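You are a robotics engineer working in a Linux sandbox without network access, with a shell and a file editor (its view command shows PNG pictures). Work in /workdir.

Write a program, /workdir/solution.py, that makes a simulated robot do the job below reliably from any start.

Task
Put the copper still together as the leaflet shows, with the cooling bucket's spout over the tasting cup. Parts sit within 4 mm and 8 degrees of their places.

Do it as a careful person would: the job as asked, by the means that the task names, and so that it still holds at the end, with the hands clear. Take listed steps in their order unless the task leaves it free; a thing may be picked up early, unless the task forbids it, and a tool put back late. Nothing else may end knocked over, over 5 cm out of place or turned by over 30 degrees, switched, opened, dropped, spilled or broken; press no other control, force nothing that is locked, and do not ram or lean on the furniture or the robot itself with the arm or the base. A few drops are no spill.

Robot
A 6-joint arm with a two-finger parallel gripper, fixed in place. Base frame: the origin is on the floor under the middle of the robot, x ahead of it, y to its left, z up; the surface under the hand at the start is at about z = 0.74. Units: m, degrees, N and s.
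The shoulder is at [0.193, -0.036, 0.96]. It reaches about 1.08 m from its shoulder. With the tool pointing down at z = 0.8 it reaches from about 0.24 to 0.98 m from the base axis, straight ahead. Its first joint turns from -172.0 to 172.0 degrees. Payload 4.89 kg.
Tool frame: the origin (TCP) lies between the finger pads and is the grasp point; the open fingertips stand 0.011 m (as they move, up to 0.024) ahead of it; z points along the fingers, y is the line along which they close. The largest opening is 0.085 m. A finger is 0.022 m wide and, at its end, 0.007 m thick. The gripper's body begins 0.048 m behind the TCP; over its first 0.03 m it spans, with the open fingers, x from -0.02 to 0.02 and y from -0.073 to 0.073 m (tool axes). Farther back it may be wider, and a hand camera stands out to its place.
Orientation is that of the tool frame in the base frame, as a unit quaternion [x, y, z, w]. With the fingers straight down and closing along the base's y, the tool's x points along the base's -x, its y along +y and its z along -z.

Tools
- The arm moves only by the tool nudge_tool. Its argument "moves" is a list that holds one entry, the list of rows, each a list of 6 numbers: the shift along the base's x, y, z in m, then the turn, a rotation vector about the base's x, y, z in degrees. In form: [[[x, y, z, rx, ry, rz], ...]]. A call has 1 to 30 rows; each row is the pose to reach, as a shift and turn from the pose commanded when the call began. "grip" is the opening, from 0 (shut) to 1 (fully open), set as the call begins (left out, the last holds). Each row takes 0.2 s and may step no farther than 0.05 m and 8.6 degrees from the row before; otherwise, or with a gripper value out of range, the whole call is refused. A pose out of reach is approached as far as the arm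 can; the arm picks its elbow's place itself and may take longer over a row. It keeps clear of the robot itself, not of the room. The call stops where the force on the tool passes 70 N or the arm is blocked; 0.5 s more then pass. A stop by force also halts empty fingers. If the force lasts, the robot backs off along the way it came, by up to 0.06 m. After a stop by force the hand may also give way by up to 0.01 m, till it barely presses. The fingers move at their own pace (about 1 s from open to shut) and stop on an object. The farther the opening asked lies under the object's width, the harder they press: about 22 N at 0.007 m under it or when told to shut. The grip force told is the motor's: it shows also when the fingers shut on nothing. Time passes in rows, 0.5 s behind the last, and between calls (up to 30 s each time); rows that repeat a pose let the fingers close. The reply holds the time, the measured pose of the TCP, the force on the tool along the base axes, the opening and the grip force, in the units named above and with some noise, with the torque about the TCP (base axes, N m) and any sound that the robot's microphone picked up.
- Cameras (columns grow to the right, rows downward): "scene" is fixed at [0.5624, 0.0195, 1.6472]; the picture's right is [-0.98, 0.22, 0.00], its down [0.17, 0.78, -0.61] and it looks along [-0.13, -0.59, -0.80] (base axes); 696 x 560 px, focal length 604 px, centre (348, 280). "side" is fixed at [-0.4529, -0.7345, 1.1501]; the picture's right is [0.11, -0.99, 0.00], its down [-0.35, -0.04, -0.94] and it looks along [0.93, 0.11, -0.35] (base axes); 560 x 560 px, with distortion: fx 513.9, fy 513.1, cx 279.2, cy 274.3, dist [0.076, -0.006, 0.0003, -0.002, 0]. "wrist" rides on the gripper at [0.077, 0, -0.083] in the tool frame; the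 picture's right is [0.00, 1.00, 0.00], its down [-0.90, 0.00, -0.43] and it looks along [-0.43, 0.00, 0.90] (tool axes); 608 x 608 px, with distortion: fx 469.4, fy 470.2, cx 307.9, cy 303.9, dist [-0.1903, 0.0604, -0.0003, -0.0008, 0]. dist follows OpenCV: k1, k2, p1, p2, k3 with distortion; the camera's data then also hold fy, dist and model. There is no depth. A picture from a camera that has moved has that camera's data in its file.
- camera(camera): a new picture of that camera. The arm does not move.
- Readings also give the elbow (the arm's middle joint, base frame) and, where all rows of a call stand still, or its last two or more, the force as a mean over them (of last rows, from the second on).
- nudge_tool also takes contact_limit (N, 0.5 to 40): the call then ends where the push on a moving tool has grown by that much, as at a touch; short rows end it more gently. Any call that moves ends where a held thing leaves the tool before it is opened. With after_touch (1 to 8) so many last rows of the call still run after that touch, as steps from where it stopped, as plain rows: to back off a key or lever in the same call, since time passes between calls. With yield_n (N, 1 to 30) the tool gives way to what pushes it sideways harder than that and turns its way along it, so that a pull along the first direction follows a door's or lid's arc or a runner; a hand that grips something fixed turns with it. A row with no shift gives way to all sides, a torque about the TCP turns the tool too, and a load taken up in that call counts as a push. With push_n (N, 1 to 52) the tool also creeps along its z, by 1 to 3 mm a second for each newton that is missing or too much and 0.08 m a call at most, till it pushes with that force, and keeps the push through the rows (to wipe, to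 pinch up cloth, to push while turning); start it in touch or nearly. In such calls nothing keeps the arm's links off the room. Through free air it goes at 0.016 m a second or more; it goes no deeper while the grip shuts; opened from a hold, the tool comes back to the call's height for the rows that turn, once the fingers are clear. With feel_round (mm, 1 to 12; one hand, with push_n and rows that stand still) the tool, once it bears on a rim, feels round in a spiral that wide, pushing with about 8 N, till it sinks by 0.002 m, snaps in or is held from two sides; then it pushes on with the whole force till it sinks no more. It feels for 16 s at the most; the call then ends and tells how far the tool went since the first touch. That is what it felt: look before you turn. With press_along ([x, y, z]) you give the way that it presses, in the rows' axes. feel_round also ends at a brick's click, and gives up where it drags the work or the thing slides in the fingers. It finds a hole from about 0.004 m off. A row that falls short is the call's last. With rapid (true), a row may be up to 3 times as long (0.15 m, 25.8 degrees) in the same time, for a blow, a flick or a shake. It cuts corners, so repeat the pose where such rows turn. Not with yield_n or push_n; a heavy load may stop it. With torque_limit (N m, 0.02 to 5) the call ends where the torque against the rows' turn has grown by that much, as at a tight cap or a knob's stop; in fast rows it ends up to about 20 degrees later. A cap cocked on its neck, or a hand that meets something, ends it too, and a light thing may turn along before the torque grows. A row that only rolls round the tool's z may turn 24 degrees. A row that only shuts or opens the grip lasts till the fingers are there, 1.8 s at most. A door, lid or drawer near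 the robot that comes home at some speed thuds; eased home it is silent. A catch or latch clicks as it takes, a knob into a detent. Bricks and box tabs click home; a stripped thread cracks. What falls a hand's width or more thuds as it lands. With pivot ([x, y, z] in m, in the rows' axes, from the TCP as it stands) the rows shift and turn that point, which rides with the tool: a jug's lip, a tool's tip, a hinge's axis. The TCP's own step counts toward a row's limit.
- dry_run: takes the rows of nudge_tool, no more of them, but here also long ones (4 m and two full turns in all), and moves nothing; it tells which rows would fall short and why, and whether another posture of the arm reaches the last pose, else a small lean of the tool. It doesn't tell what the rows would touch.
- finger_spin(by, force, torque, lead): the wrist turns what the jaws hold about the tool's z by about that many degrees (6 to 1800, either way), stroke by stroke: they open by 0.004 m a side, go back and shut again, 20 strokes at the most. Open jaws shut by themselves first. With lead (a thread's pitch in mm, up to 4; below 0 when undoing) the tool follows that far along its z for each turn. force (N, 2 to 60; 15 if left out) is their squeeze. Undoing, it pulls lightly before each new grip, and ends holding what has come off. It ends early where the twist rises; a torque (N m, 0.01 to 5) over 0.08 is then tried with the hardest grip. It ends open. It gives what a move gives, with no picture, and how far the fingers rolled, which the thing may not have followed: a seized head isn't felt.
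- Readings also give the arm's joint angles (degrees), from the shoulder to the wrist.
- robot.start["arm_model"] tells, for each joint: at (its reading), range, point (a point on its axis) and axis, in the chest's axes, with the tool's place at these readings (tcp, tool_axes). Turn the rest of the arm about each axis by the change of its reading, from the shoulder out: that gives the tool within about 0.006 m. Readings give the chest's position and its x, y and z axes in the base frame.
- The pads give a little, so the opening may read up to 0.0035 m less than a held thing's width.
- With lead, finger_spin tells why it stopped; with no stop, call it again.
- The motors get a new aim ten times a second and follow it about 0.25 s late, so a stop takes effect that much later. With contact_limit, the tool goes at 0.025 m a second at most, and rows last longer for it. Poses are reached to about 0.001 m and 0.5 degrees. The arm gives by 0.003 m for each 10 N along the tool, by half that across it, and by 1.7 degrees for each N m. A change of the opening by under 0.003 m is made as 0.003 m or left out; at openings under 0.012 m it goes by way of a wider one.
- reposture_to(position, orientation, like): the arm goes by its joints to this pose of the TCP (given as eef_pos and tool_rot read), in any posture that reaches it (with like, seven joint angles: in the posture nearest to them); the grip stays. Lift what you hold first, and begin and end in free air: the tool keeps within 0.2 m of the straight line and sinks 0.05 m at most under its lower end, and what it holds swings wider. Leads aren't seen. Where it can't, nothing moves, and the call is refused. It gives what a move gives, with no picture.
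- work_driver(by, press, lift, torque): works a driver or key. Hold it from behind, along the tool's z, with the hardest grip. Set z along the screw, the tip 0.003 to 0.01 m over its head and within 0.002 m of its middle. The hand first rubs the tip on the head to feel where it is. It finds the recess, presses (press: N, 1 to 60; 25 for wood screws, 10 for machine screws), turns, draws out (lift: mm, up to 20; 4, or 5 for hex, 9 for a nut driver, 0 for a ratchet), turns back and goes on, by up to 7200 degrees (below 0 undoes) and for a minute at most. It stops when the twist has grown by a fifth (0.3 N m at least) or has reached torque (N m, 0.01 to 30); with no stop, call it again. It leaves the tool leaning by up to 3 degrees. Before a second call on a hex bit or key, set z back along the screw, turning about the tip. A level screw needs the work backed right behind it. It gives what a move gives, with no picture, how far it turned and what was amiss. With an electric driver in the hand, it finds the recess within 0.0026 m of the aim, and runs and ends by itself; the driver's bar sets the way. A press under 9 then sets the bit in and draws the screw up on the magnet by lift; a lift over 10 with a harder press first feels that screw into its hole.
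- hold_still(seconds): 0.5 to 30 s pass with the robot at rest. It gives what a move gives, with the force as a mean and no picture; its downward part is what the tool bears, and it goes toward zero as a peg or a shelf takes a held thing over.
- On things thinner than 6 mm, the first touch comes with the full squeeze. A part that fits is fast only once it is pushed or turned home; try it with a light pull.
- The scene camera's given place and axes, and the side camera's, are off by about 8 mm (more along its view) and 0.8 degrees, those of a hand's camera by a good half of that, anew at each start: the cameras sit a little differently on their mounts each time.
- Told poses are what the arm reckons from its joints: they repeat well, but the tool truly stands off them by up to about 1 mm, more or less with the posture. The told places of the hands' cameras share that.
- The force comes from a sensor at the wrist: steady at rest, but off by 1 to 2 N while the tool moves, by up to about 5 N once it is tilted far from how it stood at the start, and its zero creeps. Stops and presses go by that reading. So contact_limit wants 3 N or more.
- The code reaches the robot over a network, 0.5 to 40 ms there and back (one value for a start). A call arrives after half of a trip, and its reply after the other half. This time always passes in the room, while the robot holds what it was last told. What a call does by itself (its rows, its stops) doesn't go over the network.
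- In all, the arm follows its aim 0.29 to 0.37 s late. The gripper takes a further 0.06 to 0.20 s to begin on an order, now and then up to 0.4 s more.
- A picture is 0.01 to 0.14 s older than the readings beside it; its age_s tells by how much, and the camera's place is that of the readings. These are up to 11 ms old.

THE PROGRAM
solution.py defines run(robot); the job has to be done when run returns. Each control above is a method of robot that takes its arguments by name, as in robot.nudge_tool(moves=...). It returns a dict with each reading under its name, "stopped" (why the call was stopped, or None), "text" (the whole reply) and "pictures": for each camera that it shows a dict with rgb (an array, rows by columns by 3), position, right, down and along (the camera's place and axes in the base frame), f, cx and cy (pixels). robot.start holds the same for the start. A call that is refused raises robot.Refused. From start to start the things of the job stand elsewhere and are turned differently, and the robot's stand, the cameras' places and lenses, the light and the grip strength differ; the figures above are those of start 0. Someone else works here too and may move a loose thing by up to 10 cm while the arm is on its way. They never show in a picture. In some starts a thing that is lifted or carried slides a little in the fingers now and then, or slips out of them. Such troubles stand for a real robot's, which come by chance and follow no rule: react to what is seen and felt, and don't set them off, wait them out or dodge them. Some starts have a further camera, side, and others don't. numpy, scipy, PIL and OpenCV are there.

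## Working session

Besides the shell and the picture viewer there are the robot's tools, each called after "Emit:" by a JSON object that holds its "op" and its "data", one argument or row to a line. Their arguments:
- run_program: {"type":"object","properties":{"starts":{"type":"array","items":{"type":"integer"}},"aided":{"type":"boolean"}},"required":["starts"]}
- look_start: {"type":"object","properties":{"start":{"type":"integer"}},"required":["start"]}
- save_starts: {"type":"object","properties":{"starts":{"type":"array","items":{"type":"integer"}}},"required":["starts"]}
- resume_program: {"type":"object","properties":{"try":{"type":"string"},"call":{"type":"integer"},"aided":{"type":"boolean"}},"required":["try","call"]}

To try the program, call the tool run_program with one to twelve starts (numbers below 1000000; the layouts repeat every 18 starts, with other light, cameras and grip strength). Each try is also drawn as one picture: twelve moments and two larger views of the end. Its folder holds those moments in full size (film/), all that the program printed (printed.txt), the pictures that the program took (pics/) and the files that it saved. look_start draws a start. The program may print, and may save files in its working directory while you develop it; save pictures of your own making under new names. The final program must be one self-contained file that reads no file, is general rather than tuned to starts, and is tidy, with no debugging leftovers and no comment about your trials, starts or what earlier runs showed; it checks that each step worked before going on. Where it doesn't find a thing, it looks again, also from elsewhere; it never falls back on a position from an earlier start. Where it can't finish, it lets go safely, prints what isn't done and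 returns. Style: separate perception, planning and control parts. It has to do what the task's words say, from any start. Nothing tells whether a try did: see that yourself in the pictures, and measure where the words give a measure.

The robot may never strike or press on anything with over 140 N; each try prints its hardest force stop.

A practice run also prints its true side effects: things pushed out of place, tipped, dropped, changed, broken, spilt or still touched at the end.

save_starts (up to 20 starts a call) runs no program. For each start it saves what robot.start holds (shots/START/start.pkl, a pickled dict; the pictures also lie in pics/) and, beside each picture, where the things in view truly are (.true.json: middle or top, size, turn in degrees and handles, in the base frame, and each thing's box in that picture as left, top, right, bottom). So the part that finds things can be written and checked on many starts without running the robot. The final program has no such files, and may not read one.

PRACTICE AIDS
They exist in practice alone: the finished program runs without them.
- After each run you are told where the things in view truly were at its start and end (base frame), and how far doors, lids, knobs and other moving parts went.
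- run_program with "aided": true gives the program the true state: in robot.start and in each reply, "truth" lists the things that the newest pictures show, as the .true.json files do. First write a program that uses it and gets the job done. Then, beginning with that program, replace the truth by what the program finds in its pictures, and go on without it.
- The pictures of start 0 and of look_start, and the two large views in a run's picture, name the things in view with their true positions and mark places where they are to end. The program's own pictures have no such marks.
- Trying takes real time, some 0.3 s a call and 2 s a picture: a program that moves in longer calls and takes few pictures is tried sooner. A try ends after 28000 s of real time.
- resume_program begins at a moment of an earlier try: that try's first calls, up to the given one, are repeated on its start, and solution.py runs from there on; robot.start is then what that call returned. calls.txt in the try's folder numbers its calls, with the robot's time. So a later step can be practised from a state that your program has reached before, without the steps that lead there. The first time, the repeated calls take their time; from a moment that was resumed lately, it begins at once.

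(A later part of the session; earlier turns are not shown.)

```bash
cd /workdir && cat src/a_head.py src/b_shape.py src/c_kit.py
```

```text
"""Assemble the copper still as its leaflet shows.

The file has five parts: geometry, the shapes of the kit, perception, planning and control.
Shapes are written in millimetres; everything else is in metres, degrees and newtons.
"""
from dataclasses import dataclass, field
from functools import cached_property, lru_cache
from itertools import islice, product

import cv2
import numpy as np
from scipy import ndimage
from scipy.spatial import ConvexHull, cKDTree
from scipy.spatial.transform import Rotation

MM = 0.001
UP = np.array([0.0, 0.0, 1.0])


# ======================================================================================
# Geometry
# ======================================================================================

def pose(position=(0, 0, 0), yaw=0.0, pitch=0.0, roll=0.0):
    """A 4x4 pose: turned about x, then y, then z, then shifted."""
    matrix = np.eye(4)
    matrix[:3, :3] = Rotation.from_euler("xyz", [roll, pitch, yaw], degrees=True).as_matrix()
    matrix[:3, 3] = position
    return matrix


def inverse(matrix):
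    result = np.eye(4)
    result[:3, :3] = matrix[:3, :3].T
    result[:3, 3] = -matrix[:3, :3].T @ matrix[:3, 3]
    return result


def apply(matrix, points):
    return np.asarray(points, float) @ matrix[:3, :3].T + matrix[:3, 3]


def shifted(matrix, shift):
    result = matrix.copy()
    result[:3, 3] += shift
    return result


def twisted(matrix, twist, pivot):
    """The pose after a shift twist[:3] and a turn twist[3:] (radians) about a pivot."""
    turn = Rotation.from_rotvec(twist[3:]).as_matrix()
    result = np.eye(4)
    result[:3, :3] = turn @ matrix[:3, :3]
    result[:3, 3] = turn @ (matrix[:3, 3] - pivot) + pivot + twist[:3]
    return result


def unit(vectors):
    vectors = np.asarray(vectors, float)
    return vectors / np.maximum(np.linalg.norm(vectors, axis=-1, keepdims=True), 1e-12)


def wrap(angle, period=360.0):
    return (angle + period / 2) % period - period / 2


def heading(vector):
    return float(np.degrees(np.arctan2(vector[1], vector[0])))


def direction(angle):
    return np.array([np.cos(np.radians(angle)), np.sin(np.radians(angle)), 0.0])


def yaw_of(matrix):
    return heading(matrix[:3, 0])


def angle_between(first, second):
    return float(np.degrees(np.arccos(np.clip(unit(first) @ unit(second), -1, 1))))


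def tilt_of(matrix):
    return angle_between(matrix[:3, 2], UP)


def turn_between(first, second):
    """The shortest rotation vector (radians) that takes one direction to another."""
    return unit(np.cross(first, second)) * np.radians(angle_between(first, second))


def rotation_between(first, second):
    """The rotation vector (radians) that takes one pose's axes to another's."""
    return Rotation.from_matrix(second[:3, :3] @ first[:3, :3].T).as_rotvec()


def apart(first, second):
    """How far two poses are from each other, with a turn counted as a length too."""
    return max(np.linalg.norm(second[:3, 3] - first[:3, 3]),
               0.3 * np.linalg.norm(rotation_between(first, second)))


def blend(first, second, share):
    """A pose on the straight way from one pose to another."""
    twist = np.r_[second[:3, 3] - first[:3, 3], rotation_between(first, second)]
    return twisted(first, share * twist, first[:3, 3])


def perpendiculars(axis):
    first = unit(np.cross([0.0, 1.0, 0.0] if abs(axis[1]) < 0.9 else [1.0, 0.0, 0.0], axis))
    return first, np.cross(axis, first)


WOOD, COPPER, BRASS, IRON, SLATE, WHITE, BLUE, WALNUT = MATERIALS = range(8)


class Shape:
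    """A rigid body made of cone-shaped bands and boxes.

    It tells which of its edges face an eye, where rays hit it and how far points are from it.
    """

    SPACING = 2.0 * MM

    def __init__(self):
        self._bands, self._boxes, self._edges, self._flanks, self._skin = [], [], [], [], []

    def lathe(self, material, profile, at=(0, 0, 0), axis=UP, rims=True):
        """Add a body of revolution.

        The profile lists (radius, height) with the solid on its left; a third entry changes the
        material from that point on.
        """
        origin, axis = np.array(at, float) * MM, unit(axis)
        first, second = perpendiculars(axis)
        points = np.array([point[:2] for point in profile], float) * MM
        steps = np.diff(points, axis=0)
        normals = unit(np.c_[steps[:, 1], -steps[:, 0]])
        materials = []
        for point in profile[:-1]:
            material = point[2] if len(point) > 2 else material
            materials.append(material)

        def spokes(radius, spacing):
            count = max(12, int(2 * np.pi * radius / spacing))
            angles = np.arange(count)[:, None] * 2 * np.pi / count
            return np.cos(angles) * first + np.sin(angles) * second

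        for start, step, normal, stuff in zip(points, steps, normals, materials):
            self._bands.append([*origin, *axis, *start, *step, *normal, stuff])
            count = max(1, round(np.linalg.norm(step) / self.SPACING))
            for index, share in enumerate((np.arange(count) + 0.5) / count):
                radius, height = start + share * step
                if abs(normal[0]) > 0.05:
                    self._flanks.append([*(origin + height * axis), *axis, radius, *normal])
                if index % 2 == 0:
                    for out in spokes(radius, 2 * self.SPACING):
                        self._skin.append([*(origin + height * axis + radius * out),
                                           *(normal[0] * out + normal[1] * axis), stuff])
        closed = np.allclose(points[0], points[-1])
        for index in range(0 if closed else 1, len(steps) if rims else 0):
            (radius, height), before, after = points[index], normals[index - 1], normals[index]
            sharp = before @ after < 0.8 or materials[index - 1] != materials[index]
            for out in spokes(radius, self.SPACING):
                self._edges.append([*(origin + height * axis + radius * out), *np.cross(axis, out),
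                                    *(before[0] * out + before[1] * axis),
                                    *(after[0] * out + after[1] * axis), sharp])
        return self

    def tube(self, material, path, radius):
        for start, end in zip(np.array(path, float)[:-1], np.array(path, float)[1:]):
            length = np.linalg.norm(end - start)
            self.lathe(material, [(0, 0), (radius, 0), (radius, length), (0, length)],
                       start, end - start, rims=False)
        return self

    def box(self, material, low, high, lean=0.0):
        """Add a box, leaning back about the x axis by the given angle."""
        low, high = np.array(low, float) * MM, np.array(high, float) * MM
        axes = pose(roll=-lean)[:3, :3].T
        middle, half = (low + high) / 2 @ axes, (high - low) / 2
        self._boxes.append([*middle, *half, *axes.ravel(), material])

        def spread(k, spacing):
            count = int(np.clip(2 * half[k] / spacing, 1, 90))
            return ((np.arange(count) + 0.5) / count * 2 - 1) * half[k]

        for i, j, k in ((0, 1, 2), (1, 2, 0), (2, 0, 1)):
            for a in (-1, 1):
                face = middle + a * half[i] * axes[i]
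                for b in (-1, 1):
                    for along in spread(k, 1.5 * self.SPACING):
                        self._edges.append([*(face + b * half[j] * axes[j] + along * axes[k]),
                                            *axes[k], *(a * axes[i]), *(b * axes[j]), True])
                for u in spread(j, 4 * self.SPACING):
                    for v in spread(k, 4 * self.SPACING):
                        self._skin.append([*(face + u * axes[j] + v * axes[k]), *(a * axes[i]),
                                           material])
        return self

    def done(self):
        self.bands = np.array(self._bands, float).reshape(-1, 13)
        self.boxes = np.array(self._boxes, float).reshape(-1, 16)
        self.edges = np.array(self._edges, float).reshape(-1, 13)
        self.flanks = np.array(self._flanks, float).reshape(-1, 9)
        self.skin = np.array(self._skin, float).reshape(-1, 7)
        self.cloud = np.vstack([self.skin[:, :3], self.edges[:, :3]])
        self.middle = (self.cloud.min(axis=0) + self.cloud.max(axis=0)) / 2
        self.reach = np.linalg.norm(self.cloud - self.middle, axis=1).max() + 2 * MM
        return self

    def outline(self, eye):
        """Points, tangents and outward normals of the creases and contours that face the eye."""
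        edges, flanks = self.edges, self.flanks
        to_eye = unit(eye - edges[:, :3])
        before = np.sum(to_eye * edges[:, 6:9], axis=1)
        after = np.sum(to_eye * edges[:, 9:12], axis=1)
        crease = (edges[:, 12] > 0) & (before > 0) & (after > 0)
        edges = edges[crease | (before * after < 0)]
        points, tangents = [edges[:, :3]], [edges[:, 3:6]]
        normals = [unit(edges[:, 6:9] + edges[:, 9:12])]

        centre, axis = flanks[:, :3], flanks[:, 3:6]
        radius, outward, upward = flanks[:, 6:7], flanks[:, 7:8], flanks[:, 8:9]
        height = np.sum((eye - centre) * axis, axis=1, keepdims=True)
        level = eye - centre - height * axis
        cosine = (radius - upward * height / outward) / (
            np.linalg.norm(level, axis=1, keepdims=True) + 1e-9)
        real = np.abs(cosine[:, 0]) < 1
        sine = np.sqrt(np.maximum(1 - cosine ** 2, 0))
        for side in (-1, 1):
            out = cosine * unit(level) + side * sine * np.cross(axis, unit(level))
            points.append((centre + radius * out)[real])
            tangents.append((outward * axis - upward * out)[real])
            normals.append((outward * out + upward * axis)[real])
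        return np.vstack(points), np.vstack(tangents), np.vstack(normals)

    def cast(self, eye, rays):
        """For unit rays from the eye: the distance to the first hit and the material there."""
        depth, stuff = np.full(len(rays), np.inf), np.full(len(rays), -1)
        to_middle = self.middle - eye
        near = np.flatnonzero(to_middle @ to_middle - (rays @ to_middle) ** 2 < self.reach ** 2)
        if not len(near):
            return depth, stuff
        hits = np.hstack([self._hit_bands(eye, rays[near]), self._hit_boxes(eye, rays[near])])
        depth[near] = hits.min(axis=1)
        stuff[near] = np.r_[self.bands[:, -1], self.boxes[:, -1]][hits.argmin(axis=1)]
        stuff[np.isinf(depth)] = -1
        return depth, stuff

    def _hit_bands(self, eye, rays):
        offset, axis = eye - self.bands[:, :3], self.bands[:, 3:6]
        radius, height, d_radius, d_height, outward, upward = self.bands[:, 6:12].T
        eye_height, climb = np.sum(offset * axis, axis=1), rays @ axis.T
        a, b = 1 - climb ** 2, rays @ offset.T - eye_height * climb
        c = np.sum(offset ** 2, axis=1) - eye_height ** 2
        k = outward * radius + upward * (height - eye_height)
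        qa = outward ** 2 * a - (upward * climb) ** 2
        qb = outward ** 2 * b + upward * climb * k
        root = np.sqrt(np.maximum(qb ** 2 - qa * (outward ** 2 * c - k ** 2), 0))
        best = np.full(a.shape, np.inf)
        for sign in (-1, 1):
            t = (sign * root - qb) / np.where(np.abs(qa) < 1e-12, 1e-12, qa)
            across = np.sqrt(np.maximum((a * t + 2 * b) * t + c, 0)) - radius
            along = eye_height + t * climb - height
            share = (across * d_radius + along * d_height) / (d_radius ** 2 + d_height ** 2)
            hit = ((t > 0) & (t < best) & (share >= 0) & (share <= 1)
                   & (np.abs(outward * across + upward * along) < 1e-6))
            best[hit] = t[hit]
        return best

    def _in_boxes(self, vectors):
        """Vectors, one for each box, in the axes of their boxes."""
        return np.einsum("bij,...bj->...bi", self.boxes[:, 6:15].reshape(-1, 3, 3), vectors)

    def _hit_boxes(self, eye, rays):
        rays = self._in_boxes(np.repeat(rays[:, None], len(self.boxes), axis=1))
        rays = np.where(np.abs(rays) < 1e-9, 1e-9, rays)
        middle = self._in_boxes(self.boxes[:, :3] - eye) / rays
        half = self.boxes[:, 3:6] / np.abs(rays)
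        enter, leave = (middle - half).max(axis=2), (middle + half).min(axis=2)
        return np.where((enter < leave) & (enter > 0), enter, np.inf)

    def distance(self, points):
        """The distance of each point from the surface."""
        offset = points[:, None] - self.bands[:, :3]
        along = np.sum(offset * self.bands[:, 3:6], axis=2)
        across = np.sqrt(np.maximum(np.sum(offset ** 2, axis=2) - along ** 2, 0)) - self.bands[:, 6]
        along = along - self.bands[:, 7]
        d_radius, d_height = self.bands[:, 8], self.bands[:, 9]
        share = (across * d_radius + along * d_height) / (d_radius ** 2 + d_height ** 2)
        share = np.clip(share, 0, 1)
        to_bands = np.hypot(across - share * d_radius, along - share * d_height)
        beyond = np.abs(self._in_boxes(points[:, None] - self.boxes[:, :3])) - self.boxes[:, 3:6]
        to_boxes = np.linalg.norm(np.maximum(beyond, 0), axis=2) + np.minimum(beyond.max(axis=2), 0)
        return np.hstack([to_bands, to_boxes]).min(axis=1)


def cast(bodies, eye, rays):
    """The first hits of rays on bodies, which are (shape, pose) pairs: distances and materials."""
    depth, stuff = np.full(len(rays), np.inf), np.full(len(rays), -1)
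    for shape, place in bodies:
        hit, material = shape.cast(apply(inverse(place), eye), rays @ place[:3, :3])
        stuff = np.where(hit < depth, material, stuff)
        depth = np.minimum(depth, hit)
    return depth, stuff


# ======================================================================================
# The kit, the things around it and the hand
# ======================================================================================

TABLE = 0.74

FIRE, TRAY, SAUCER = np.array([-65, 12, 0]), np.array([80, 12, 0]), np.array([80, -46, 0])
LEG_ANGLES, LEG_CIRCLE, PIPE_SPAN = (90, 210, 330), 50.5, 145


def collar(outer, inner, foot, top, chamfer=0.0):
    mouth = [(inner + chamfer, top), (inner, top - chamfer)] if chamfer else [(inner, top)]
    return [(outer, foot), (outer, top), *mouth, (inner, foot), (outer, foot)]


def base_shape():
    shape = Shape().box(SLATE, (-133.5, -78.7, 0), (133.5, 79.3, 20))
    shape.lathe(BRASS, collar(25.4, 22.5, 20, 26.1, 2.0), FIRE)
    shape.lathe(BRASS, collar(20.0, 17.3, 20, 26.1, 2.0), SAUCER)
    for angle in LEG_ANGLES:
        shape.lathe(BRASS, collar(8.2, 5.1, 20, 29, 2.6), FIRE + LEG_CIRCLE * direction(angle))
        foot = TRAY + 27 * direction(angle)
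        shape.tube(IRON, [foot + 20 * UP, foot + 90 * UP], 3.35)
    tray = [(0, 90), (33.45, 90), (33.45, 100), (32.8, 100), (30.2, 97.2), (30.2, 93), (0, 93)]
    return shape.lathe(IRON, tray, TRAY).done()


def burner_shape():
    return Shape().lathe(BRASS, [(0, 0), (19.8, 0), (21.2, 1.6), (21.2, 28.4), (9, 28.4),
                                 (7.5, 26.8), (7.5, 14), (0, 14)]).done()


def cup_shape():
    return Shape().lathe(WHITE, [(0, 0), (14.5, 0), (15.5, 1.8), (18.6, 39.4, BLUE), (19.2, 39.85),
                                 (19.2, 40.75), (18.3, 41.3), (17.4, 40.75), (17.1, 39.8, WHITE),
                                 (14, 3), (0, 3)]).done()


def wick_shape():
    return Shape().lathe(BRASS, [(0, 0), (5, 0), (6.1, 1.2), (6.1, 10.3), (11, 10.3), (11, 20.2),
                                 (3.2, 22.6, WHITE), (3.2, 28), (2.2, 29), (0, 29)]).done()


def trivet_shape():
    shape = Shape().lathe(IRON, collar(46.8, 44, 54, 70))
    for angle in LEG_ANGLES:
        shape.lathe(IRON, [(0, 0), (2.3, 0), (3.85, 3), (3.85, 65), (0, 65)],
                    LEG_CIRCLE * direction(angle))
    return shape.done()


def boiler_shape():
    return Shape().lathe(COPPER, [
        (0, 0), (41.2, 0), (42.6, 1.5), (42.6, 8), (52.3, 8), (55.3, 20), (57.2, 31),
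        (57.2, 38.3, BRASS), (57.2, 39.7, COPPER), (55.2, 47), (50, 58), (42.6, 67.6), (35, 74.6),
        (24.3, 80.5), (24.3, 100.3), (22.6, 100.3), (21.8, 97), (21.8, 60), (0, 60)]).done()


def dome_shape():
    return Shape().lathe(COPPER, [
        (0, 0), (18.6, 0), (19.9, 1.5), (19.9, 14), (25.1, 14), (25.1, 17), (23.3, 17),
        (25.7, 21.7), (28.6, 31.7), (27.2, 40.7), (22.3, 48.7), (15.2, 55), (10.2, 62.2, BRASS),
        (10.2, 76), (9.6, 76), (7.1, 73.4), (7.1, 62, COPPER), (0, 62)]).done()


def bucket_shape():
    shape = Shape().lathe(COPPER, [
        (0, 0), (27.2, 0), (29, 1.4), (29, 28.8, BRASS), (29, 29.8, COPPER), (29, 65.4, BRASS),
        (29, 66.3, COPPER), (29, 85), (26.9, 85), (26.2, 82), (26.2, 3), (0, 3)])
    spout = [(0, -28, 17.2), (0, -54.5, 15.7), (0, -57.5, 12.7), (0, -57.5, 6)]
    return shape.tube(BRASS, spout, 2.85).done()


def coil_shape():
    shape = Shape().lathe(COPPER, [(0, 0), (20, 0), (20, 64), (0, 64)], rims=False)
    shape.lathe(BRASS, [(20.8, 67.5), (24.9, 67.5), (24.9, 74), (28.4, 74), (28.4, 77.2),
                        (20.8, 77.2), (20.8, 67.5)])
    shape.lathe(BRASS, [(0, 77), (10.25, 77), (10.25, 105.3), (9.95, 105.3), (6.8, 103.2),
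                        (6.8, 91), (0, 91)])
    shape.box(BRASS, (-20.7, -2.8, 74), (20.7, 2.8, 77.2))
    return shape.box(BRASS, (-2.8, -20.7, 74), (2.8, 20.7, 77.2)).done()


def pipe_shape():
    shape = Shape().lathe(BRASS, [(0, 35), (5.7, 35), (5.7, 51), (8.65, 51), (8.65, 77.4),
                                  (5.8, 77.4), (3.7, 75.3), (3.7, 59), (0, 59)])
    path = [(8, 0, 63.2), (51, 0, 74.4), (58, 0, 74.4), (130, 0, 62), (137.5, 0, 58.4),
            (142.5, 0, 53), (PIPE_SPAN, 0, 45), (PIPE_SPAN, 0, 0)]
    return shape.tube(COPPER, path, 5.7).done()


def thermometer_shape():
    return Shape().lathe(WHITE, [(0, 0), (1.5, 0), (2.9, 3), (2.9, 18), (15.9, 18), (15.9, 29),
                                 (14.9, 30.3), (0, 30.3)]).done()


def stand_shape():
    shape = Shape().box(WALNUT, (-19.4, -26.9, 0), (254.6, 26.9, 11.8))
    for x, outer, inner, top in ((0, 11.75, 7, 59), (PIPE_SPAN, 11.75, 7, 24), (190, 8.7, 4, 30),
                                 (235, 12.4, 8, 23)):
        shape.lathe(WALNUT, collar(outer, inner, 11.8, top), (x, 0, 0))
    return shape.done()


def leaflet_shape():
    shape = Shape().box(WHITE, (-210, -1, 1), (210, 1, 306), lean=30)
    return shape.box(WHITE, (-210, 2, 0), (210, 191, 2)).done()


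@dataclass(frozen=True)
class Handle:
    """A stretch of a part that the pads can pinch (mm), the directions to pinch it along and a cost."""

    start: tuple
    end: tuple
    width: float
    closings: tuple
    cost: float = 0.0


def rod(start, end, width, cost=0.0, period=360):
    """A round handle."""
    along = unit(np.subtract(end, start))
    closings = [Rotation.from_rotvec(angle * along, degrees=True).apply(perpendiculars(along)[0])
                for angle in range(0, period, 15)]
    return Handle(start, end, width, tuple(map(tuple, closings)), cost)


def waist(foot, top, width, cost=0.0, period=15):
    """A round handle on a part's own axis."""
    return rod((0, 0, foot), (0, 0, top), width, cost, period)


def trivet_handles():
    for angle in (0, 30, 60):
        out = direction(angle)
        yield Handle(tuple(45.4 * out + 54 * UP), tuple(45.4 * out + 70 * UP), 4,
                     (tuple(out), tuple(-out)))
    yield rod((0, LEG_CIRCLE, 20), (0, LEG_CIRCLE, 46), 7.7, 4)


def pipe_handles():
    yield rod((60, 0, 74.1), (84, 0, 69.9), 11.4)
    yield rod((24, 0, 67.4), (48, 0, 73.6), 11.4, 3)
    yield rod((100, 0, 67.2), (124, 0, 63), 11.4, 3)
    yield rod((PIPE_SPAN, 0, 20), (PIPE_SPAN, 0, 44), 11.4, 4)


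@dataclass(eq=False)
class Part:
    """A thing on the table.

    It is the same after a turn by its period (0 if it is round). A part of the still has its seat
    (mm) on a host, goes into it by the depth, and is held by one of its handles.
    """

    name: str
    shape: Shape
    period: int = 360
    host: "Part" = None
    seat: tuple = (0, 0, 0)
    depth: float = 0.0
    handles: tuple = ()


BASE = Part("still base", base_shape())
STAND = Part("pipe stand", stand_shape())
LEAFLET = Part("leaflet", leaflet_shape())
BURNER = Part("spirit burner", burner_shape(), 0, BASE, FIRE + 20 * UP, 6, (waist(2, 28, 42.4),))
CUP = Part("tasting cup", cup_shape(), 0, BASE, SAUCER + 20 * UP, 6,
           (waist(24, 40, 38), waist(4, 24, 34, 2)))
WICK = Part("wick holder", wick_shape(), 0, BURNER, 17.7 * UP, 10, (waist(10.3, 20.2, 22),))
TRIVET = Part("trivet", trivet_shape(), 120, BASE, FIRE + 20 * UP, 9, tuple(trivet_handles()))
BOILER = Part("boiler", boiler_shape(), 0, TRIVET, 62 * UP, 8, (waist(81, 100, 48.6),))
DOME = Part("dome", dome_shape(), 0, BOILER, 86.2 * UP, 14,
            (waist(62.5, 76, 20.4), waist(27, 37, 57, 3)))
BUCKET = Part("cooling bucket", bucket_shape(), 360, BASE, TRAY + 93 * UP, 7,
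              (waist(55, 85, 58, 0, 360), waist(20, 55, 58, 2, 360)))
COIL = Part("coil", coil_shape(), 90, BUCKET, 11 * UP, 74,
            (waist(79, 105, 20.5, 0, 90), waist(30, 60, 40, 4, 90)))
PIPE = Part("swan neck", pipe_shape(), 360, DOME, 26.8 * UP, 15, tuple(pipe_handles()))
THERMOMETER = Part("thermometer", thermometer_shape(), 0, PIPE, 59 * UP, 18,
                   (waist(18, 30, 31.8), waist(3, 17, 5.8, 3)))

STEPS = (BURNER, CUP, WICK, TRIVET, BOILER, DOME, BUCKET, COIL, PIPE, THERMOMETER)
LARGEST_FIRST = (BOILER, BUCKET, PIPE, TRIVET, COIL, DOME, BURNER, CUP, THERMOMETER, WICK)
COVERS = {BURNER: (WICK, BOILER), CUP: (BUCKET,), WICK: (BOILER,), TRIVET: (BOILER,),
          BOILER: (DOME,), DOME: (PIPE,), BUCKET: (COIL,), COIL: (PIPE,), PIPE: (THERMOMETER,)}


def fingertip(gap):
    """How far the fingertips stand ahead of the TCP at an opening."""
    link = 57.15 * MM
    return 24 * MM - link + np.sqrt(link ** 2 - (gap / 2 - 5.5 * MM) ** 2)


@lru_cache(maxsize=None)
def hand_boxes(gap_mm):
    """The hand as boxes in the tool frame (mm): rows of low and high corners, the pads first."""
    half, tip = gap_mm / 2, fingertip(gap_mm * MM) / MM
    boxes = []
    for width, inner, outer, back, front in (
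            (11, half, half + 7.5, tip - 38, tip),
            (8, half + 6, half + 14, tip - 40, tip - 8),
            (14, half + 2, half + 26, tip - 62, tip - 32),
            (19.5, half / 2 + 4, half + 22, -70, tip - 38),
            (14, 20, max(half + 32, 66), -100, tip - 52)):
        boxes += [(-width, inner, back, width, outer, front),
                  (-width, -outer, back, width, -inner, front)]
    boxes += [(-20, -40, -80, 20, 40, -48), (-38, -43, -150, 38, 43, -78),
              (64, -16, -116, 104, 16, -75), (30, -8, -135, 80, 8, -95),
              (-64, -22, -115, -36, 22, -58)]
    return np.array(boxes, float)


@lru_cache(maxsize=None)
def hand_shape(gap_mm):
    """The hand, a little oversized, as far as it can hide things from its own camera."""
    shape = Shape()
    for box in hand_boxes(gap_mm)[:11]:
        shape.box(IRON, box[:3] - 1.2, box[3:] + 1.2)
    return shape.done()
```

```bash
cd /workdir && cat src/d_view.py
```

```text
# ======================================================================================
# Perception
# ======================================================================================

# How the materials look beside the table's wood: logarithms of red over green, blue over green and
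# green. Each row is one mode with its share, mean, spreads and correlations.
PALETTE = (
    (WOOD, 1.0, (0.00, 0.00, -0.05), (0.025, 0.035, 0.25), (-0.4, -0.2, -0.1)),
    (COPPER, 0.1, (0.81, -0.03, -2.35), (0.178, 0.189, 0.30), (-0.2, -0.1, -0.7)),
    (COPPER, 0.5, (0.49, -0.40, -1.16), (0.083, 0.138, 0.21), (-0.7, -0.4, 0.2)),
    (COPPER, 0.4, (0.31, -0.16, -0.61), (0.122, 0.109, 0.42), (-0.8, -0.6, 0.7)),
    (BRASS, 0.3, (0.12, -0.47, -0.84), (0.067, 0.191, 0.29), (-0.3, 0.1, 0.1)),
    (BRASS, 0.7, (0.03, -0.38, -0.11), (0.036, 0.125, 0.32), (-0.5, -0.3, -0.1)),
    (IRON, 0.6, (0.00, 0.03, -1.18), (0.060, 0.097, 0.32), (-0.8, -0.4, 0.3)),
    (IRON, 0.4, (-0.15, 0.23, -0.93), (0.029, 0.031, 0.27), (-0.3, -0.2, 0.2)),
    (SLATE, 1.0, (-0.24, 0.28, -0.39), (0.026, 0.028, 0.20), (-0.3, 0.1, 0.0)),
    (WHITE, 0.2, (-0.08, 0.14, -0.35), (0.078, 0.117, 0.21), (-0.9, 0.0, 0.0)),
    (WHITE, 0.8, (-0.17, 0.21, 0.05), (0.027, 0.033, 0.39), (-0.3, 0.0, 0.3)),
    (BLUE, 1.0, (-0.20, 0.41, -0.46), (0.053, 0.077, 0.18), (-0.7, 0.2, -0.2)),
    (WALNUT, 0.2, (0.21, -0.02, -1.39), (0.097, 0.087, 0.35), (-0.5, -0.8, 0.4)),
    (WALNUT, 0.8, (0.05, 0.17, -0.74), (0.048, 0.036, 0.20), (-0.5, -0.4, 0.2)))
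TONE_LOW, TONE_STEP, TONE_BINS = np.array([-0.6, -1.1, -3.0]), np.array([0.02, 0.02, 0.1]), 90


@lru_cache(maxsize=None)
def palette_table():
    """For each tone, how well each material explains it beside the best one, from 0 to 255."""
    tones = TONE_LOW + TONE_STEP * (np.indices([TONE_BINS] * 3).reshape(3, -1).T + 0.5)
    odds = np.zeros((len(tones), len(MATERIALS)), np.float32)
    for material, share, mean, spreads, (ab, ac, bc) in PALETTE:
        cover = np.outer(spreads, spreads) * [[1, ab, ac], [ab, 1, bc], [ac, bc, 1]]
        square = np.sum((tones - mean) @ np.linalg.inv(cover) * (tones - mean), axis=1)
        odds[:, material] += share * np.exp(-square / 2) / np.sqrt(np.linalg.det(cover))
    return (255 * np.sqrt(odds / np.maximum(odds.max(axis=1, keepdims=True), 0.05))).astype(np.uint8)


class Camera:
    """What is learnt about the hand camera.

    That is its colour cast, its told pose in the tool frame and its true pose in the told one.
    """

    TINTS = (np.arange(0.0, 0.4, 0.01), np.arange(-0.5, -0.1, 0.01))

    def __init__(self):
        self.mount, self.error, self.pictures, self.counts = np.eye(4), np.eye(4), 0, 0

    def learn(self, mount, tones):
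        self.pictures += 1
        self.mount = blend(self.mount, mount, 1 / self.pictures)
        self.counts = self.counts + np.histogram2d(*tones[::4, ::4, :2].reshape(-1, 2).T,
                                                   self.TINTS)[0]

    def wood(self):
        """The commonest warm tint so far, which is that of the table."""
        peak = np.unravel_index(ndimage.gaussian_filter(self.counts, 1).argmax(), self.counts.shape)
        return np.array([edges[index] + 0.005 for edges, index in zip(self.TINTS, peak)])


class View:
    """One picture of the hand camera, with the tool's pose and the bodies that ride with it."""

    def __init__(self, picture, camera, tool, gap):
        self.camera, self.told = camera, pose(picture["position"])
        axes = np.array([picture["right"], picture["down"], picture["along"]], float).T
        self.told[:3, :3] = Rotation.from_matrix(axes).as_matrix()
        self.focal = np.array([picture["f"], picture.get("fy", picture["f"])], float)
        self.centre = np.array([picture["cx"], picture["cy"]], float)
        self.lens = np.array(picture.get("dist", np.zeros(5)), float)
        self.rgb = np.ascontiguousarray(picture["rgb"])
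        self.size = np.array(self.rgb.shape[1::-1])
        camera.learn(inverse(tool) @ self.told, self.tones())
        self.tool = self.told @ inverse(camera.mount)
        self.hand = [(hand_shape(round(gap / MM)), self.tool)]

    @property
    def pose(self):
        return self.told @ self.camera.error

    @property
    def eye(self):
        return self.pose[:3, 3]

    def tones(self):
        red, green, blue = cv2.split(
            np.log(cv2.GaussianBlur(self.rgb.astype(np.float32), (0, 0), 0.8) + 8))
        return np.dstack([red - green, blue - green, green])

    @cached_property
    def materials(self):
        """For each pixel, how well each material explains its colour, from 0 to 255."""
        tones, tint = self.tones(), self.camera.wood()
        wood = np.abs(tones[..., :2] - tint).max(axis=2) < 0.03
        light = np.median(tones[wood, 2]) if wood.mean() > 0.03 else np.median(tones[..., 2])
        bins = np.clip((tones - [*tint, light] - TONE_LOW) / TONE_STEP, 0, TONE_BINS - 1).astype(int)
        return palette_table()[bins @ [TONE_BINS ** 2, TONE_BINS, 1]]

    @cached_property
    def smooth(self):
        """The picture with its dark tones lifted and its grain evened out."""
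        return cv2.GaussianBlur(np.sqrt(self.rgb.astype(np.float32) + 20) * 16, (0, 0), 0.7)

    def project(self, points):
        local = apply(inverse(self.pose), points)
        depth = np.maximum(local[..., 2], 1e-6)
        x, y = local[..., 0] / depth, local[..., 1] / depth
        k1, k2, p1, p2, k3 = self.lens
        square = np.minimum(x * x + y * y, 2.0)
        gain = 1 + square * (k1 + square * (k2 + square * k3))
        bent = np.stack([x * gain + 2 * p1 * x * y + p2 * (square + 2 * x * x),
                         y * gain + 2 * p2 * x * y + p1 * (square + 2 * y * y)], axis=-1)
        return bent * self.focal + self.centre

    def rays(self, pixels):
        matrix = np.array([[self.focal[0], 0, self.centre[0]], [0, self.focal[1], self.centre[1]],
                           [0, 0, 1]])
        flat = cv2.undistortPoints(np.array(pixels, float).reshape(-1, 1, 2), matrix, self.lens)
        return unit(np.c_[flat[:, 0], np.ones(len(flat))]) @ self.pose[:3, :3].T

    def inside(self, pixels, margin=3):
        return np.all((pixels > margin) & (pixels < self.size - 1 - margin), axis=-1)

    def cast(self, bodies, rays):
        return cast(bodies, self.eye, rays)

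    def sees(self, points, bodies=()):
        """Which points lie in the picture, hidden neither by the bodies nor by the hand."""
        seen = self.inside(self.project(points))
        offsets = points[seen] - self.eye
        depth, _ = self.cast([*bodies, *self.hand], unit(offsets))
        seen[seen] = depth > np.linalg.norm(offsets, axis=1) - 0.3 * MM
        return seen


def sample(image, pixels):
    """Bilinear samples of an image at a two-dimensional array of pixels."""
    return cv2.remap(image, pixels.astype(np.float32), None, cv2.INTER_LINEAR,
                     borderMode=cv2.BORDER_REPLICATE)


class Contour:
    """The edges of a posed shape that one view should show, and the search for them.

    Those that are round about the shape's own axis tell nothing of its turn about that axis.
    """

    STEP = 0.5
    FAINT = 3.0

    def __init__(self, view, shape, place, others=()):
        points, tangents, normals = shape.outline(apply(inverse(place), view.eye))
        seen = view.sees(apply(place, points + 0.15 * MM * normals), [(shape, place), *others])
        self.view, self.share = view, float(seen.mean())
        self.points, self.tangents = points[seen], tangents[seen]
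        self.round = np.abs(np.cross(points, normals)[seen, 2]) < 1e-9

    def __len__(self):
        return len(self.points)

    def lines(self, place):
        """Each edge point in space and in the picture, with the picture's normal to the edge."""
        points = apply(place, self.points)
        pixels = self.view.project(points)
        along = unit(self.view.project(points + 1e-4 * self.tangents @ place[:3, :3].T) - pixels)
        return points, pixels, np.c_[-along[:, 1], along[:, 0]]

    def strengths(self, pixels, normals, reach):
        """How clear an edge of the right direction is at offsets along the normals."""
        offsets = np.arange(-reach - 2 * self.STEP, reach + 2.5 * self.STEP, self.STEP)
        line = pixels[:, None] + offsets[:, None] * normals[:, None]
        along = np.c_[normals[:, 1], -normals[:, 0]][:, None]
        left, middle, right = (sample(self.view.smooth, line + k * along) for k in (-1, 0, 1))
        mean = (left + middle + right) / 3
        across = np.linalg.norm(mean[:, 2:] - mean[:, :-2], axis=2) / (2 * self.STEP)
        sideways = np.linalg.norm(right - left, axis=2)[:, 1:-1] / 2
        return offsets[1:-1], across * across ** 2 / (across ** 2 + 4 * sideways ** 2 + 1e-6)

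    def match(self, place, spread):
        """The nearest clear edge in the picture for each point: its offset and its weight."""
        points, pixels, normals = self.lines(place)
        offsets, strength = self.strengths(pixels, normals, np.ceil(2.5 * spread))
        before, here, after = strength[:, :-2], strength[:, 1:-1], strength[:, 2:]
        peak = (here > before) & (here >= after)
        bend = np.minimum(before + after - 2 * here, -1e-6)
        where = offsets[1:-1] + self.STEP * np.clip((before - after) / (2 * bend), -1, 1)
        clear = here ** 2 / (here ** 2 + (2 * self.FAINT) ** 2)
        weight = peak * clear * np.exp(-0.5 * (where / spread) ** 2)
        total = weight.sum(axis=1)
        offset = np.sum(weight * where, axis=1) / (total + 1e-9)
        slopes = np.stack([np.sum((self.view.project(points + 1e-5 * axis) - pixels) * normals,
                                  axis=1) / 1e-5 for axis in np.eye(3)], axis=1)
        idle = unit(np.cross(UP, self.points)) @ place[:3, :3].T * self.round[:, None]
        slopes -= idle * np.sum(slopes * idle, axis=1, keepdims=True)
        return points, slopes, offset, total / (total + 0.3)


def twist_rows(points, slopes, pivot):
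    return np.hstack([slopes, np.cross(points - pivot, slopes)])


SLIDE = np.array([0.02, 0.02, 0, 0, 0, 0])
SLIDE_AND_TURN = np.array([0.02, 0.02, 0, 0, 0, 0.3])
ANY_WAY = np.array([0.02, 0.02, 0.02, 0.3, 0.3, 0.3])


def fit(shape, place, views, freedom, others=(), spreads=(4, 2.5, 1.5, 1.0, 0.7), axes=np.eye(3)):
    """Move a shape till its edges lie on those in the pictures.

    The freedom gives the likely size of the shift along and the turn about each of the axes.
    """
    basis = np.kron(np.eye(2), axes) * freedom
    for spread in spreads:
        contours = [c for c in (Contour(v, shape, place, others) for v in views) if len(c) > 5]
        for _ in range(4 if contours else 0):
            pivot = apply(place, shape.middle)
            normal, right = 30 * np.eye(6), np.zeros(6)
            for contour in contours:
                points, slopes, offset, weight = contour.match(place, spread)
                rows = twist_rows(points, slopes, pivot) @ basis
                normal += (rows.T * weight) @ rows
                right += (rows.T * weight) @ offset
            place = twisted(place, 1.4 * basis @ np.linalg.solve(normal, right), pivot)
    return place


def calibrate(camera, bodies, views, spreads=(8, 5, 3, 2, 1.5, 1.0, 1.0)):
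    """Find the error in the hand camera's told pose from views of things that stand on the table.

    Sets the error and returns the things' poses.
    """
    places = [place for _, place in bodies]
    free = np.diag(SLIDE_AND_TURN)[:, [0, 1, 5]]
    count = 6 + 3 * len(bodies)
    for spread in spreads:
        contours = [(index, Contour(view, shape, places[index]))
                    for index, (shape, _) in enumerate(bodies) for view in views]
        for _ in range(4):
            normal, right = 30 * np.eye(count), np.zeros(count)
            for index, contour in contours:
                if len(contour) < 20:
                    continue
                view = contour.view
                points, slopes, offset, weight = contour.match(places[index], spread)
                rows = np.zeros((len(points), count))
                rows[:, :6] = -twist_rows(points, slopes, view.eye) @ np.kron(
                    np.eye(2), view.told[:3, :3]) * ANY_WAY
                rows[:, 6 + 3 * index:9 + 3 * index] = twist_rows(
                    points, slopes, places[index][:3, 3]) @ free
                normal += (rows.T * weight) @ rows
                right += (rows.T * weight) @ offset
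            step = 1.4 * np.linalg.solve(normal, right)
            camera.error = twisted(camera.error, step[:6] * ANY_WAY, camera.error[:3, 3])
            places = [twisted(place, free @ step[6 + 3 * index:9 + 3 * index], place[:3, 3])
                      for index, place in enumerate(places)]
    return places
```

```bash
cd /workdir && cat src/e_find.py
```

```text
class Evidence:
    """A coarse picture of what known bodies leave unexplained in a view.

    Its channels are the materials, with wood standing for all that looks as expected, and a last
    one that tells where the hand is out of the way.
    """

    STEP = 3

    def __init__(self, view, known):
        self.view, self.known = view, list(known)

    @cached_property
    def picture(self):
        view = self.view
        pixels = np.dstack(np.meshgrid(*(np.arange(0, size, self.STEP) for size in view.size)))
        rays, size = view.rays(pixels), (*pixels.shape[:2], 1)
        colours = view.materials[::self.STEP, ::self.STEP].astype(np.float32)
        stuff = np.maximum(view.cast(self.known, rays)[1], WOOD).reshape(size)
        expected = np.take_along_axis(colours, stuff, axis=2)
        colours *= 1 - expected / 255
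        colours[..., WOOD] = expected[..., 0]
        free = ndimage.binary_erosion(np.isinf(view.cast(view.hand, rays)[0]).reshape(size[:2]))
        return (np.dstack([colours, np.full(size, 255)]) * free[..., None]).astype(np.uint8)

    def at(self, pixels):
        return cv2.remap(self.picture, (pixels / self.STEP).astype(np.float32), None,
                         cv2.INTER_LINEAR)


def spread_sample(skin, count):
    """Some points of a skin, with the rarer materials given more than their share."""
    kinds = skin[:, 6].astype(int)
    chance = np.bincount(kinds)[kinds] ** -0.5
    return skin[np.random.default_rng(0).choice(len(skin), count, p=chance / chance.sum())]


def align(shape, place, clues, ranges, pivot, axes=np.eye(3)):
    """Move a shape by up to the ranges, along and about the axes, till it covers its colours.

    The pivot of the turns is a point of the shape.
    """
    skin = spread_sample(shape.skin, 400)
    stuff, steps = skin[:, 6].astype(int), np.linspace(-1, 1, 61)
    clues = [clue for clue in clues
             if clue.view.inside(clue.view.project(apply(place, skin[:, :3]))).mean() > 0.2]
    ways = (np.kron(np.eye(2), axes) * ranges).T[np.flatnonzero(ranges)]
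    for scale in (1.0, 0.7, 0.25):
        for way in ways:
            moves = np.array([twisted(place, step * scale * way, apply(place, pivot))
                              for step in steps])
            turns = moves[:, :3, :3].transpose(0, 2, 1)
            points, normals = skin[:, :3] @ turns + moves[:, None, :3, 3], skin[:, 3:6] @ turns
            score = -0.3 * steps ** 2
            for clue in clues:
                facing = np.clip(4 * np.sum(unit(clue.view.eye - points) * normals, axis=2), 0, 1)
                found = clue.at(clue.view.project(points)) / 255
                own = found[:, np.arange(len(skin)), stuff]
                gain = 0.3 - np.maximum(found[..., WOOD], 0.6 * (1 - own))
                score += np.sum(facing * gain * (found[..., -1] > 0.99), axis=1)
            place = moves[ndimage.gaussian_filter1d(score, 0.7).argmax()]
    return place


class TableMap:
    """The outline of the table, a convex polygon, as far as the views have shown it."""

    def __init__(self):
        steps = np.arange(-1.4, 1.4, 0.01)
        self.points = np.dstack([*np.meshgrid(steps, steps), np.full((len(steps),) * 2, TABLE)])
        self.balance, self.outline = np.zeros(self.points.shape[:2]), np.zeros((0, 2))

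    def add(self, view):
        pixels = view.project(self.points)
        seen = view.inside(pixels) & (np.linalg.norm(self.points - view.eye, axis=2) < 0.8)
        seen[seen] = view.sees(self.points[seen])
        self.balance += seen * (sample(view.materials[..., WOOD], pixels) / 255 - 0.6)
        labels, number = ndimage.label(ndimage.binary_opening(self.balance > 0, iterations=2))
        if number:
            largest = labels == 1 + np.bincount(labels.ravel())[1:].argmax()
            self.outline = cv2.convexHull(self.points[largest][:, :2].astype(np.float32))[:, 0]


def depth_inside(polygon, points):
    """How far points lie inside a convex polygon that runs anticlockwise."""
    if len(polygon) < 3:
        return np.full(np.shape(points)[:-1], -np.inf)
    along = unit(np.roll(polygon, -1, axis=0) - polygon)
    inward = np.c_[-along[:, 1], along[:, 0]]
    return np.min(np.asarray(points)[..., :2] @ inward.T - np.sum(polygon * inward, axis=1), axis=-1)


class Votes:
    """For a grid of points over the table, the materials that the views show in line with them.

    Things are sought on the table and, up to a given height, on top of others.
    """

    CELL, LAYER, LAYERS, BLOCK = 4 * MM, 8 * MM, 15, 8

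    def __init__(self, clues, area, margin, height):
        self.lifts = range(0, 1 + int(height / self.LAYER), 2)
        self.area, self.low = area, area.min(axis=0) - margin
        blocks = np.ceil((area.max(axis=0) + margin - self.low) / self.CELL / self.BLOCK).astype(int)
        knots = np.dstack(np.meshgrid(*((np.arange(n) + 0.5) * self.BLOCK - 0.5 for n in blocks)))
        self.size, self.layers = blocks * self.BLOCK, self.LAYERS + self.lifts[-1]
        total = np.zeros((self.layers, *self.size[::-1], len(MATERIALS) + 1), np.uint16)
        for clue, layer in product(clues, range(self.layers)):
            level = np.full(knots.shape[:2], TABLE + (layer + 0.5) * self.LAYER)
            pixels = clue.view.project(np.dstack([self.low + knots * self.CELL, level]))
            rows, columns = np.nonzero(clue.view.inside(pixels, -60))
            if len(rows):
                top, left = rows.min(), columns.min()
                pixels = cv2.resize(pixels[top:rows.max() + 1, left:columns.max() + 1], None,
                                    fx=self.BLOCK, fy=self.BLOCK)
                patch = total[layer, top * self.BLOCK:, left * self.BLOCK:]
                patch[:len(pixels), :pixels.shape[1]] += clue.at(pixels)
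        count = total[..., -1].astype(np.float32) + 60
        self.shares = np.stack([(255 * (total[..., m] / count)).astype(np.uint8) for m in MATERIALS])

    def peaks(self, shape, rest, yaws, number):
        """The likeliest poses of a shape that rests in a given way, each with a rough score."""
        points, stuff, weights = pattern(shape, rest.tobytes())
        stride, plane = int(np.clip(shape.reach / 0.04, 1, 3)), self.size.prod()
        cells = np.dstack(np.meshgrid(*(np.arange(0, n, stride) for n in self.size)))
        inside = depth_inside(self.area, self.low + cells * self.CELL) > 0
        layers = stuff * self.layers + (points[:, 2] // self.LAYER).astype(int)
        starts = np.add.outer(plane * np.array(self.lifts), cells[inside] @ [1, self.size[0]])
        scores = np.zeros((len(yaws), len(self.lifts), *inside.shape), np.float32)
        for score, yaw in zip(scores, yaws):
            shifts = np.round(apply(pose(yaw=yaw), points)[:, :2] / self.CELL).astype(int)
            offsets = layers * plane + shifts @ [1, self.size[0]]
            sums = np.zeros((2, *starts.shape), np.float32)
            for offset, material, weight in zip(offsets, stuff, weights):
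                sums[int(material == WOOD)] += weight * self.shares.take(starts + offset, mode="clip")
            score[:, inside] = sums[0] * sums[1] / 255 ** 2
        summits = scores == ndimage.maximum_filter(scores, (3, 3, 7, 7), mode=("wrap", *["nearest"] * 3))
        summits &= scores > 0.01
        return [(scores[turn, lift, row, column],
                 pose((*(self.low + cells[row, column] * self.CELL),
                       TABLE + self.lifts[lift] * self.LAYER), yaws[turn]) @ rest)
                for turn, lift, row, column
                in np.argwhere(summits)[np.argsort(-scores[summits])[:number]]]


@lru_cache(maxsize=None)
def pattern(shape, rest_bytes, count=150):
    """Points on and around a resting shape with the materials that views from above show there."""
    rest = np.frombuffer(rest_bytes).reshape(4, 4)
    low = apply(rest, shape.skin[:, :3])[:, 2] < Votes.LAYERS * Votes.LAYER
    points = apply(rest, spread_sample(shape.skin[low], 12 * count)[:, :3])
    angles = 2.4 * np.arange(11 * count)[:, None]
    points[count:, :2] += np.hstack([np.cos(angles), np.sin(angles)]) * max(0.012, shape.reach / 14)
    points[:, 2] = (np.clip(points[:, 2] // Votes.LAYER, 0, Votes.LAYERS - 1) + 0.5) * Votes.LAYER
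    shares = np.zeros((len(points), len(MATERIALS)))
    for eye in [0.6 * UP] + [0.55 * UP + 0.25 * direction(angle) for angle in range(0, 360, 60)]:
        _, stuff = shape.cast(apply(inverse(rest), eye), unit(points - eye) @ rest[:3, :3])
        shares[np.arange(len(points)), np.maximum(stuff, WOOD)] += 1
    index, stuff = np.nonzero(shares >= 3)
    weights = shares[index, stuff] ** 2
    for side in (stuff == WOOD, stuff != WOOD):
        weights[np.flatnonzero(side)[count:]] = 0
        weights[side] /= weights[side].sum()
    used = weights > 0
    return points[index[used]], stuff[used], weights[used].astype(np.float32)


def likeness(shape, place, views, others=()):
    """How well the views bear out a shape at a pose: about 0.6 to 1 if it is there.

    The score joins edges, colours and the clearness of the surroundings. It is None where the
    views show too little of that place to tell.
    """
    edges, colours, borders, shown = [], [], [], 0.0
    for view in views:
        contour = Contour(view, shape, place, others)
        if len(contour) < 10:
            continue
        edges.append(contour.match(place, 1.0)[3])
        outline = contour.lines(place)[1]
        low, high = outline.min(axis=0), outline.max(axis=0)
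        step = max(1, int(np.sqrt(np.prod(high - low + 1) / 900)))
        low, high = np.maximum(low - 4 * step, 0), np.minimum(high + 4 * step, view.size - 1)
        pixels = np.dstack(np.meshgrid(*(np.arange(int(a), int(b), step) for a, b in zip(low, high))))
        rays = view.rays(pixels)
        (depth, stuff), (behind, other), (hand, _) = (
            view.cast(bodies, rays) for bodies in ([(shape, place)], others, view.hand))
        seen = view.materials[pixels[..., 1], pixels[..., 0]].reshape(len(rays), -1) / 255
        own = (depth < behind) & np.isinf(hand)
        with_it, without = (seen[np.arange(len(rays)), np.maximum(m, WOOD)] for m in (stuff, other))
        colours.append((with_it * (1 - without))[own & (stuff != other)])
        body = np.isfinite(depth).reshape(pixels.shape[:2])
        ring = ndimage.binary_dilation(body, iterations=4) & ~ndimage.binary_dilation(body)
        borders.append(1 - (seen[:, np.unique(stuff[own])].max(axis=1, initial=0)
                            * (1 - without))[ring.ravel() & np.isinf(hand)])
        shown += contour.share
    if shown < 0.15:
        return None
    return float(np.prod([np.mean(np.concatenate([[0.7], *values]))
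                          for values in (edges, colours, borders)]) / 0.7)


def turn_support(shape, place, views, others):
    """How well the views bear out the edges that tell how a shape is turned about its own axis."""
    contours = [Contour(view, shape, place, others) for view in views]
    weights = np.concatenate([[], *(c.match(place, 1.0)[3][~c.round] for c in contours if len(c))])
    return weights.mean() if len(weights) > 15 else 0.0


def best_of(options):
    """Of (score, pose) pairs, that with the highest score."""
    return max(options, key=lambda option: option[0])


def find_in_hand(shape, place, view, others):
    """The pose of a pinched shape that may have slid between the pads, with its score.

    The score is 0 where other things hide too much of it.
    """
    if len(Contour(view, shape, place, others)) < 0.5 * len(Contour(view, shape, place)):
        return 0.0, place
    axes, freedom = view.tool[:3, :3], np.array([0.01, 0.003, 0.01, 0.05, 0.2, 0.05])

    def tried(start, spreads, handicap=0.0):
        found = fit(shape, start, [view], freedom, others, spreads, axes)
        return (likeness(shape, found, [view], others) or 0.0) - handicap, found

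    options = [tried(place, (2, 1.2, 0.8)), tried(place, (8, 5, 3, 2, 1.2, 0.8), 0.03)]
    if best_of(options)[0] < 0.55:
        slid = align(shape, place, [Evidence(view, others)], np.array([0.015, 0, 0.015, 0, 0.8, 0]),
                     apply(inverse(place), view.tool[:3, 3]), axes)
        options.append(tried(slid, (8, 5, 3, 2, 1.2, 0.8), 0.06))
    if best_of(options)[0] < 0.4:
        pinch = apply(view.tool, 0.012 * UP)
        options += [tried(twisted(place, np.r_[0, 0, 0, angle * axes[:, 1]], pinch),
                          (8, 5, 3, 2, 1.2, 0.8), 0.1) for angle in np.linspace(-0.9, 0.9, 10)]
    return best_of(options)
```

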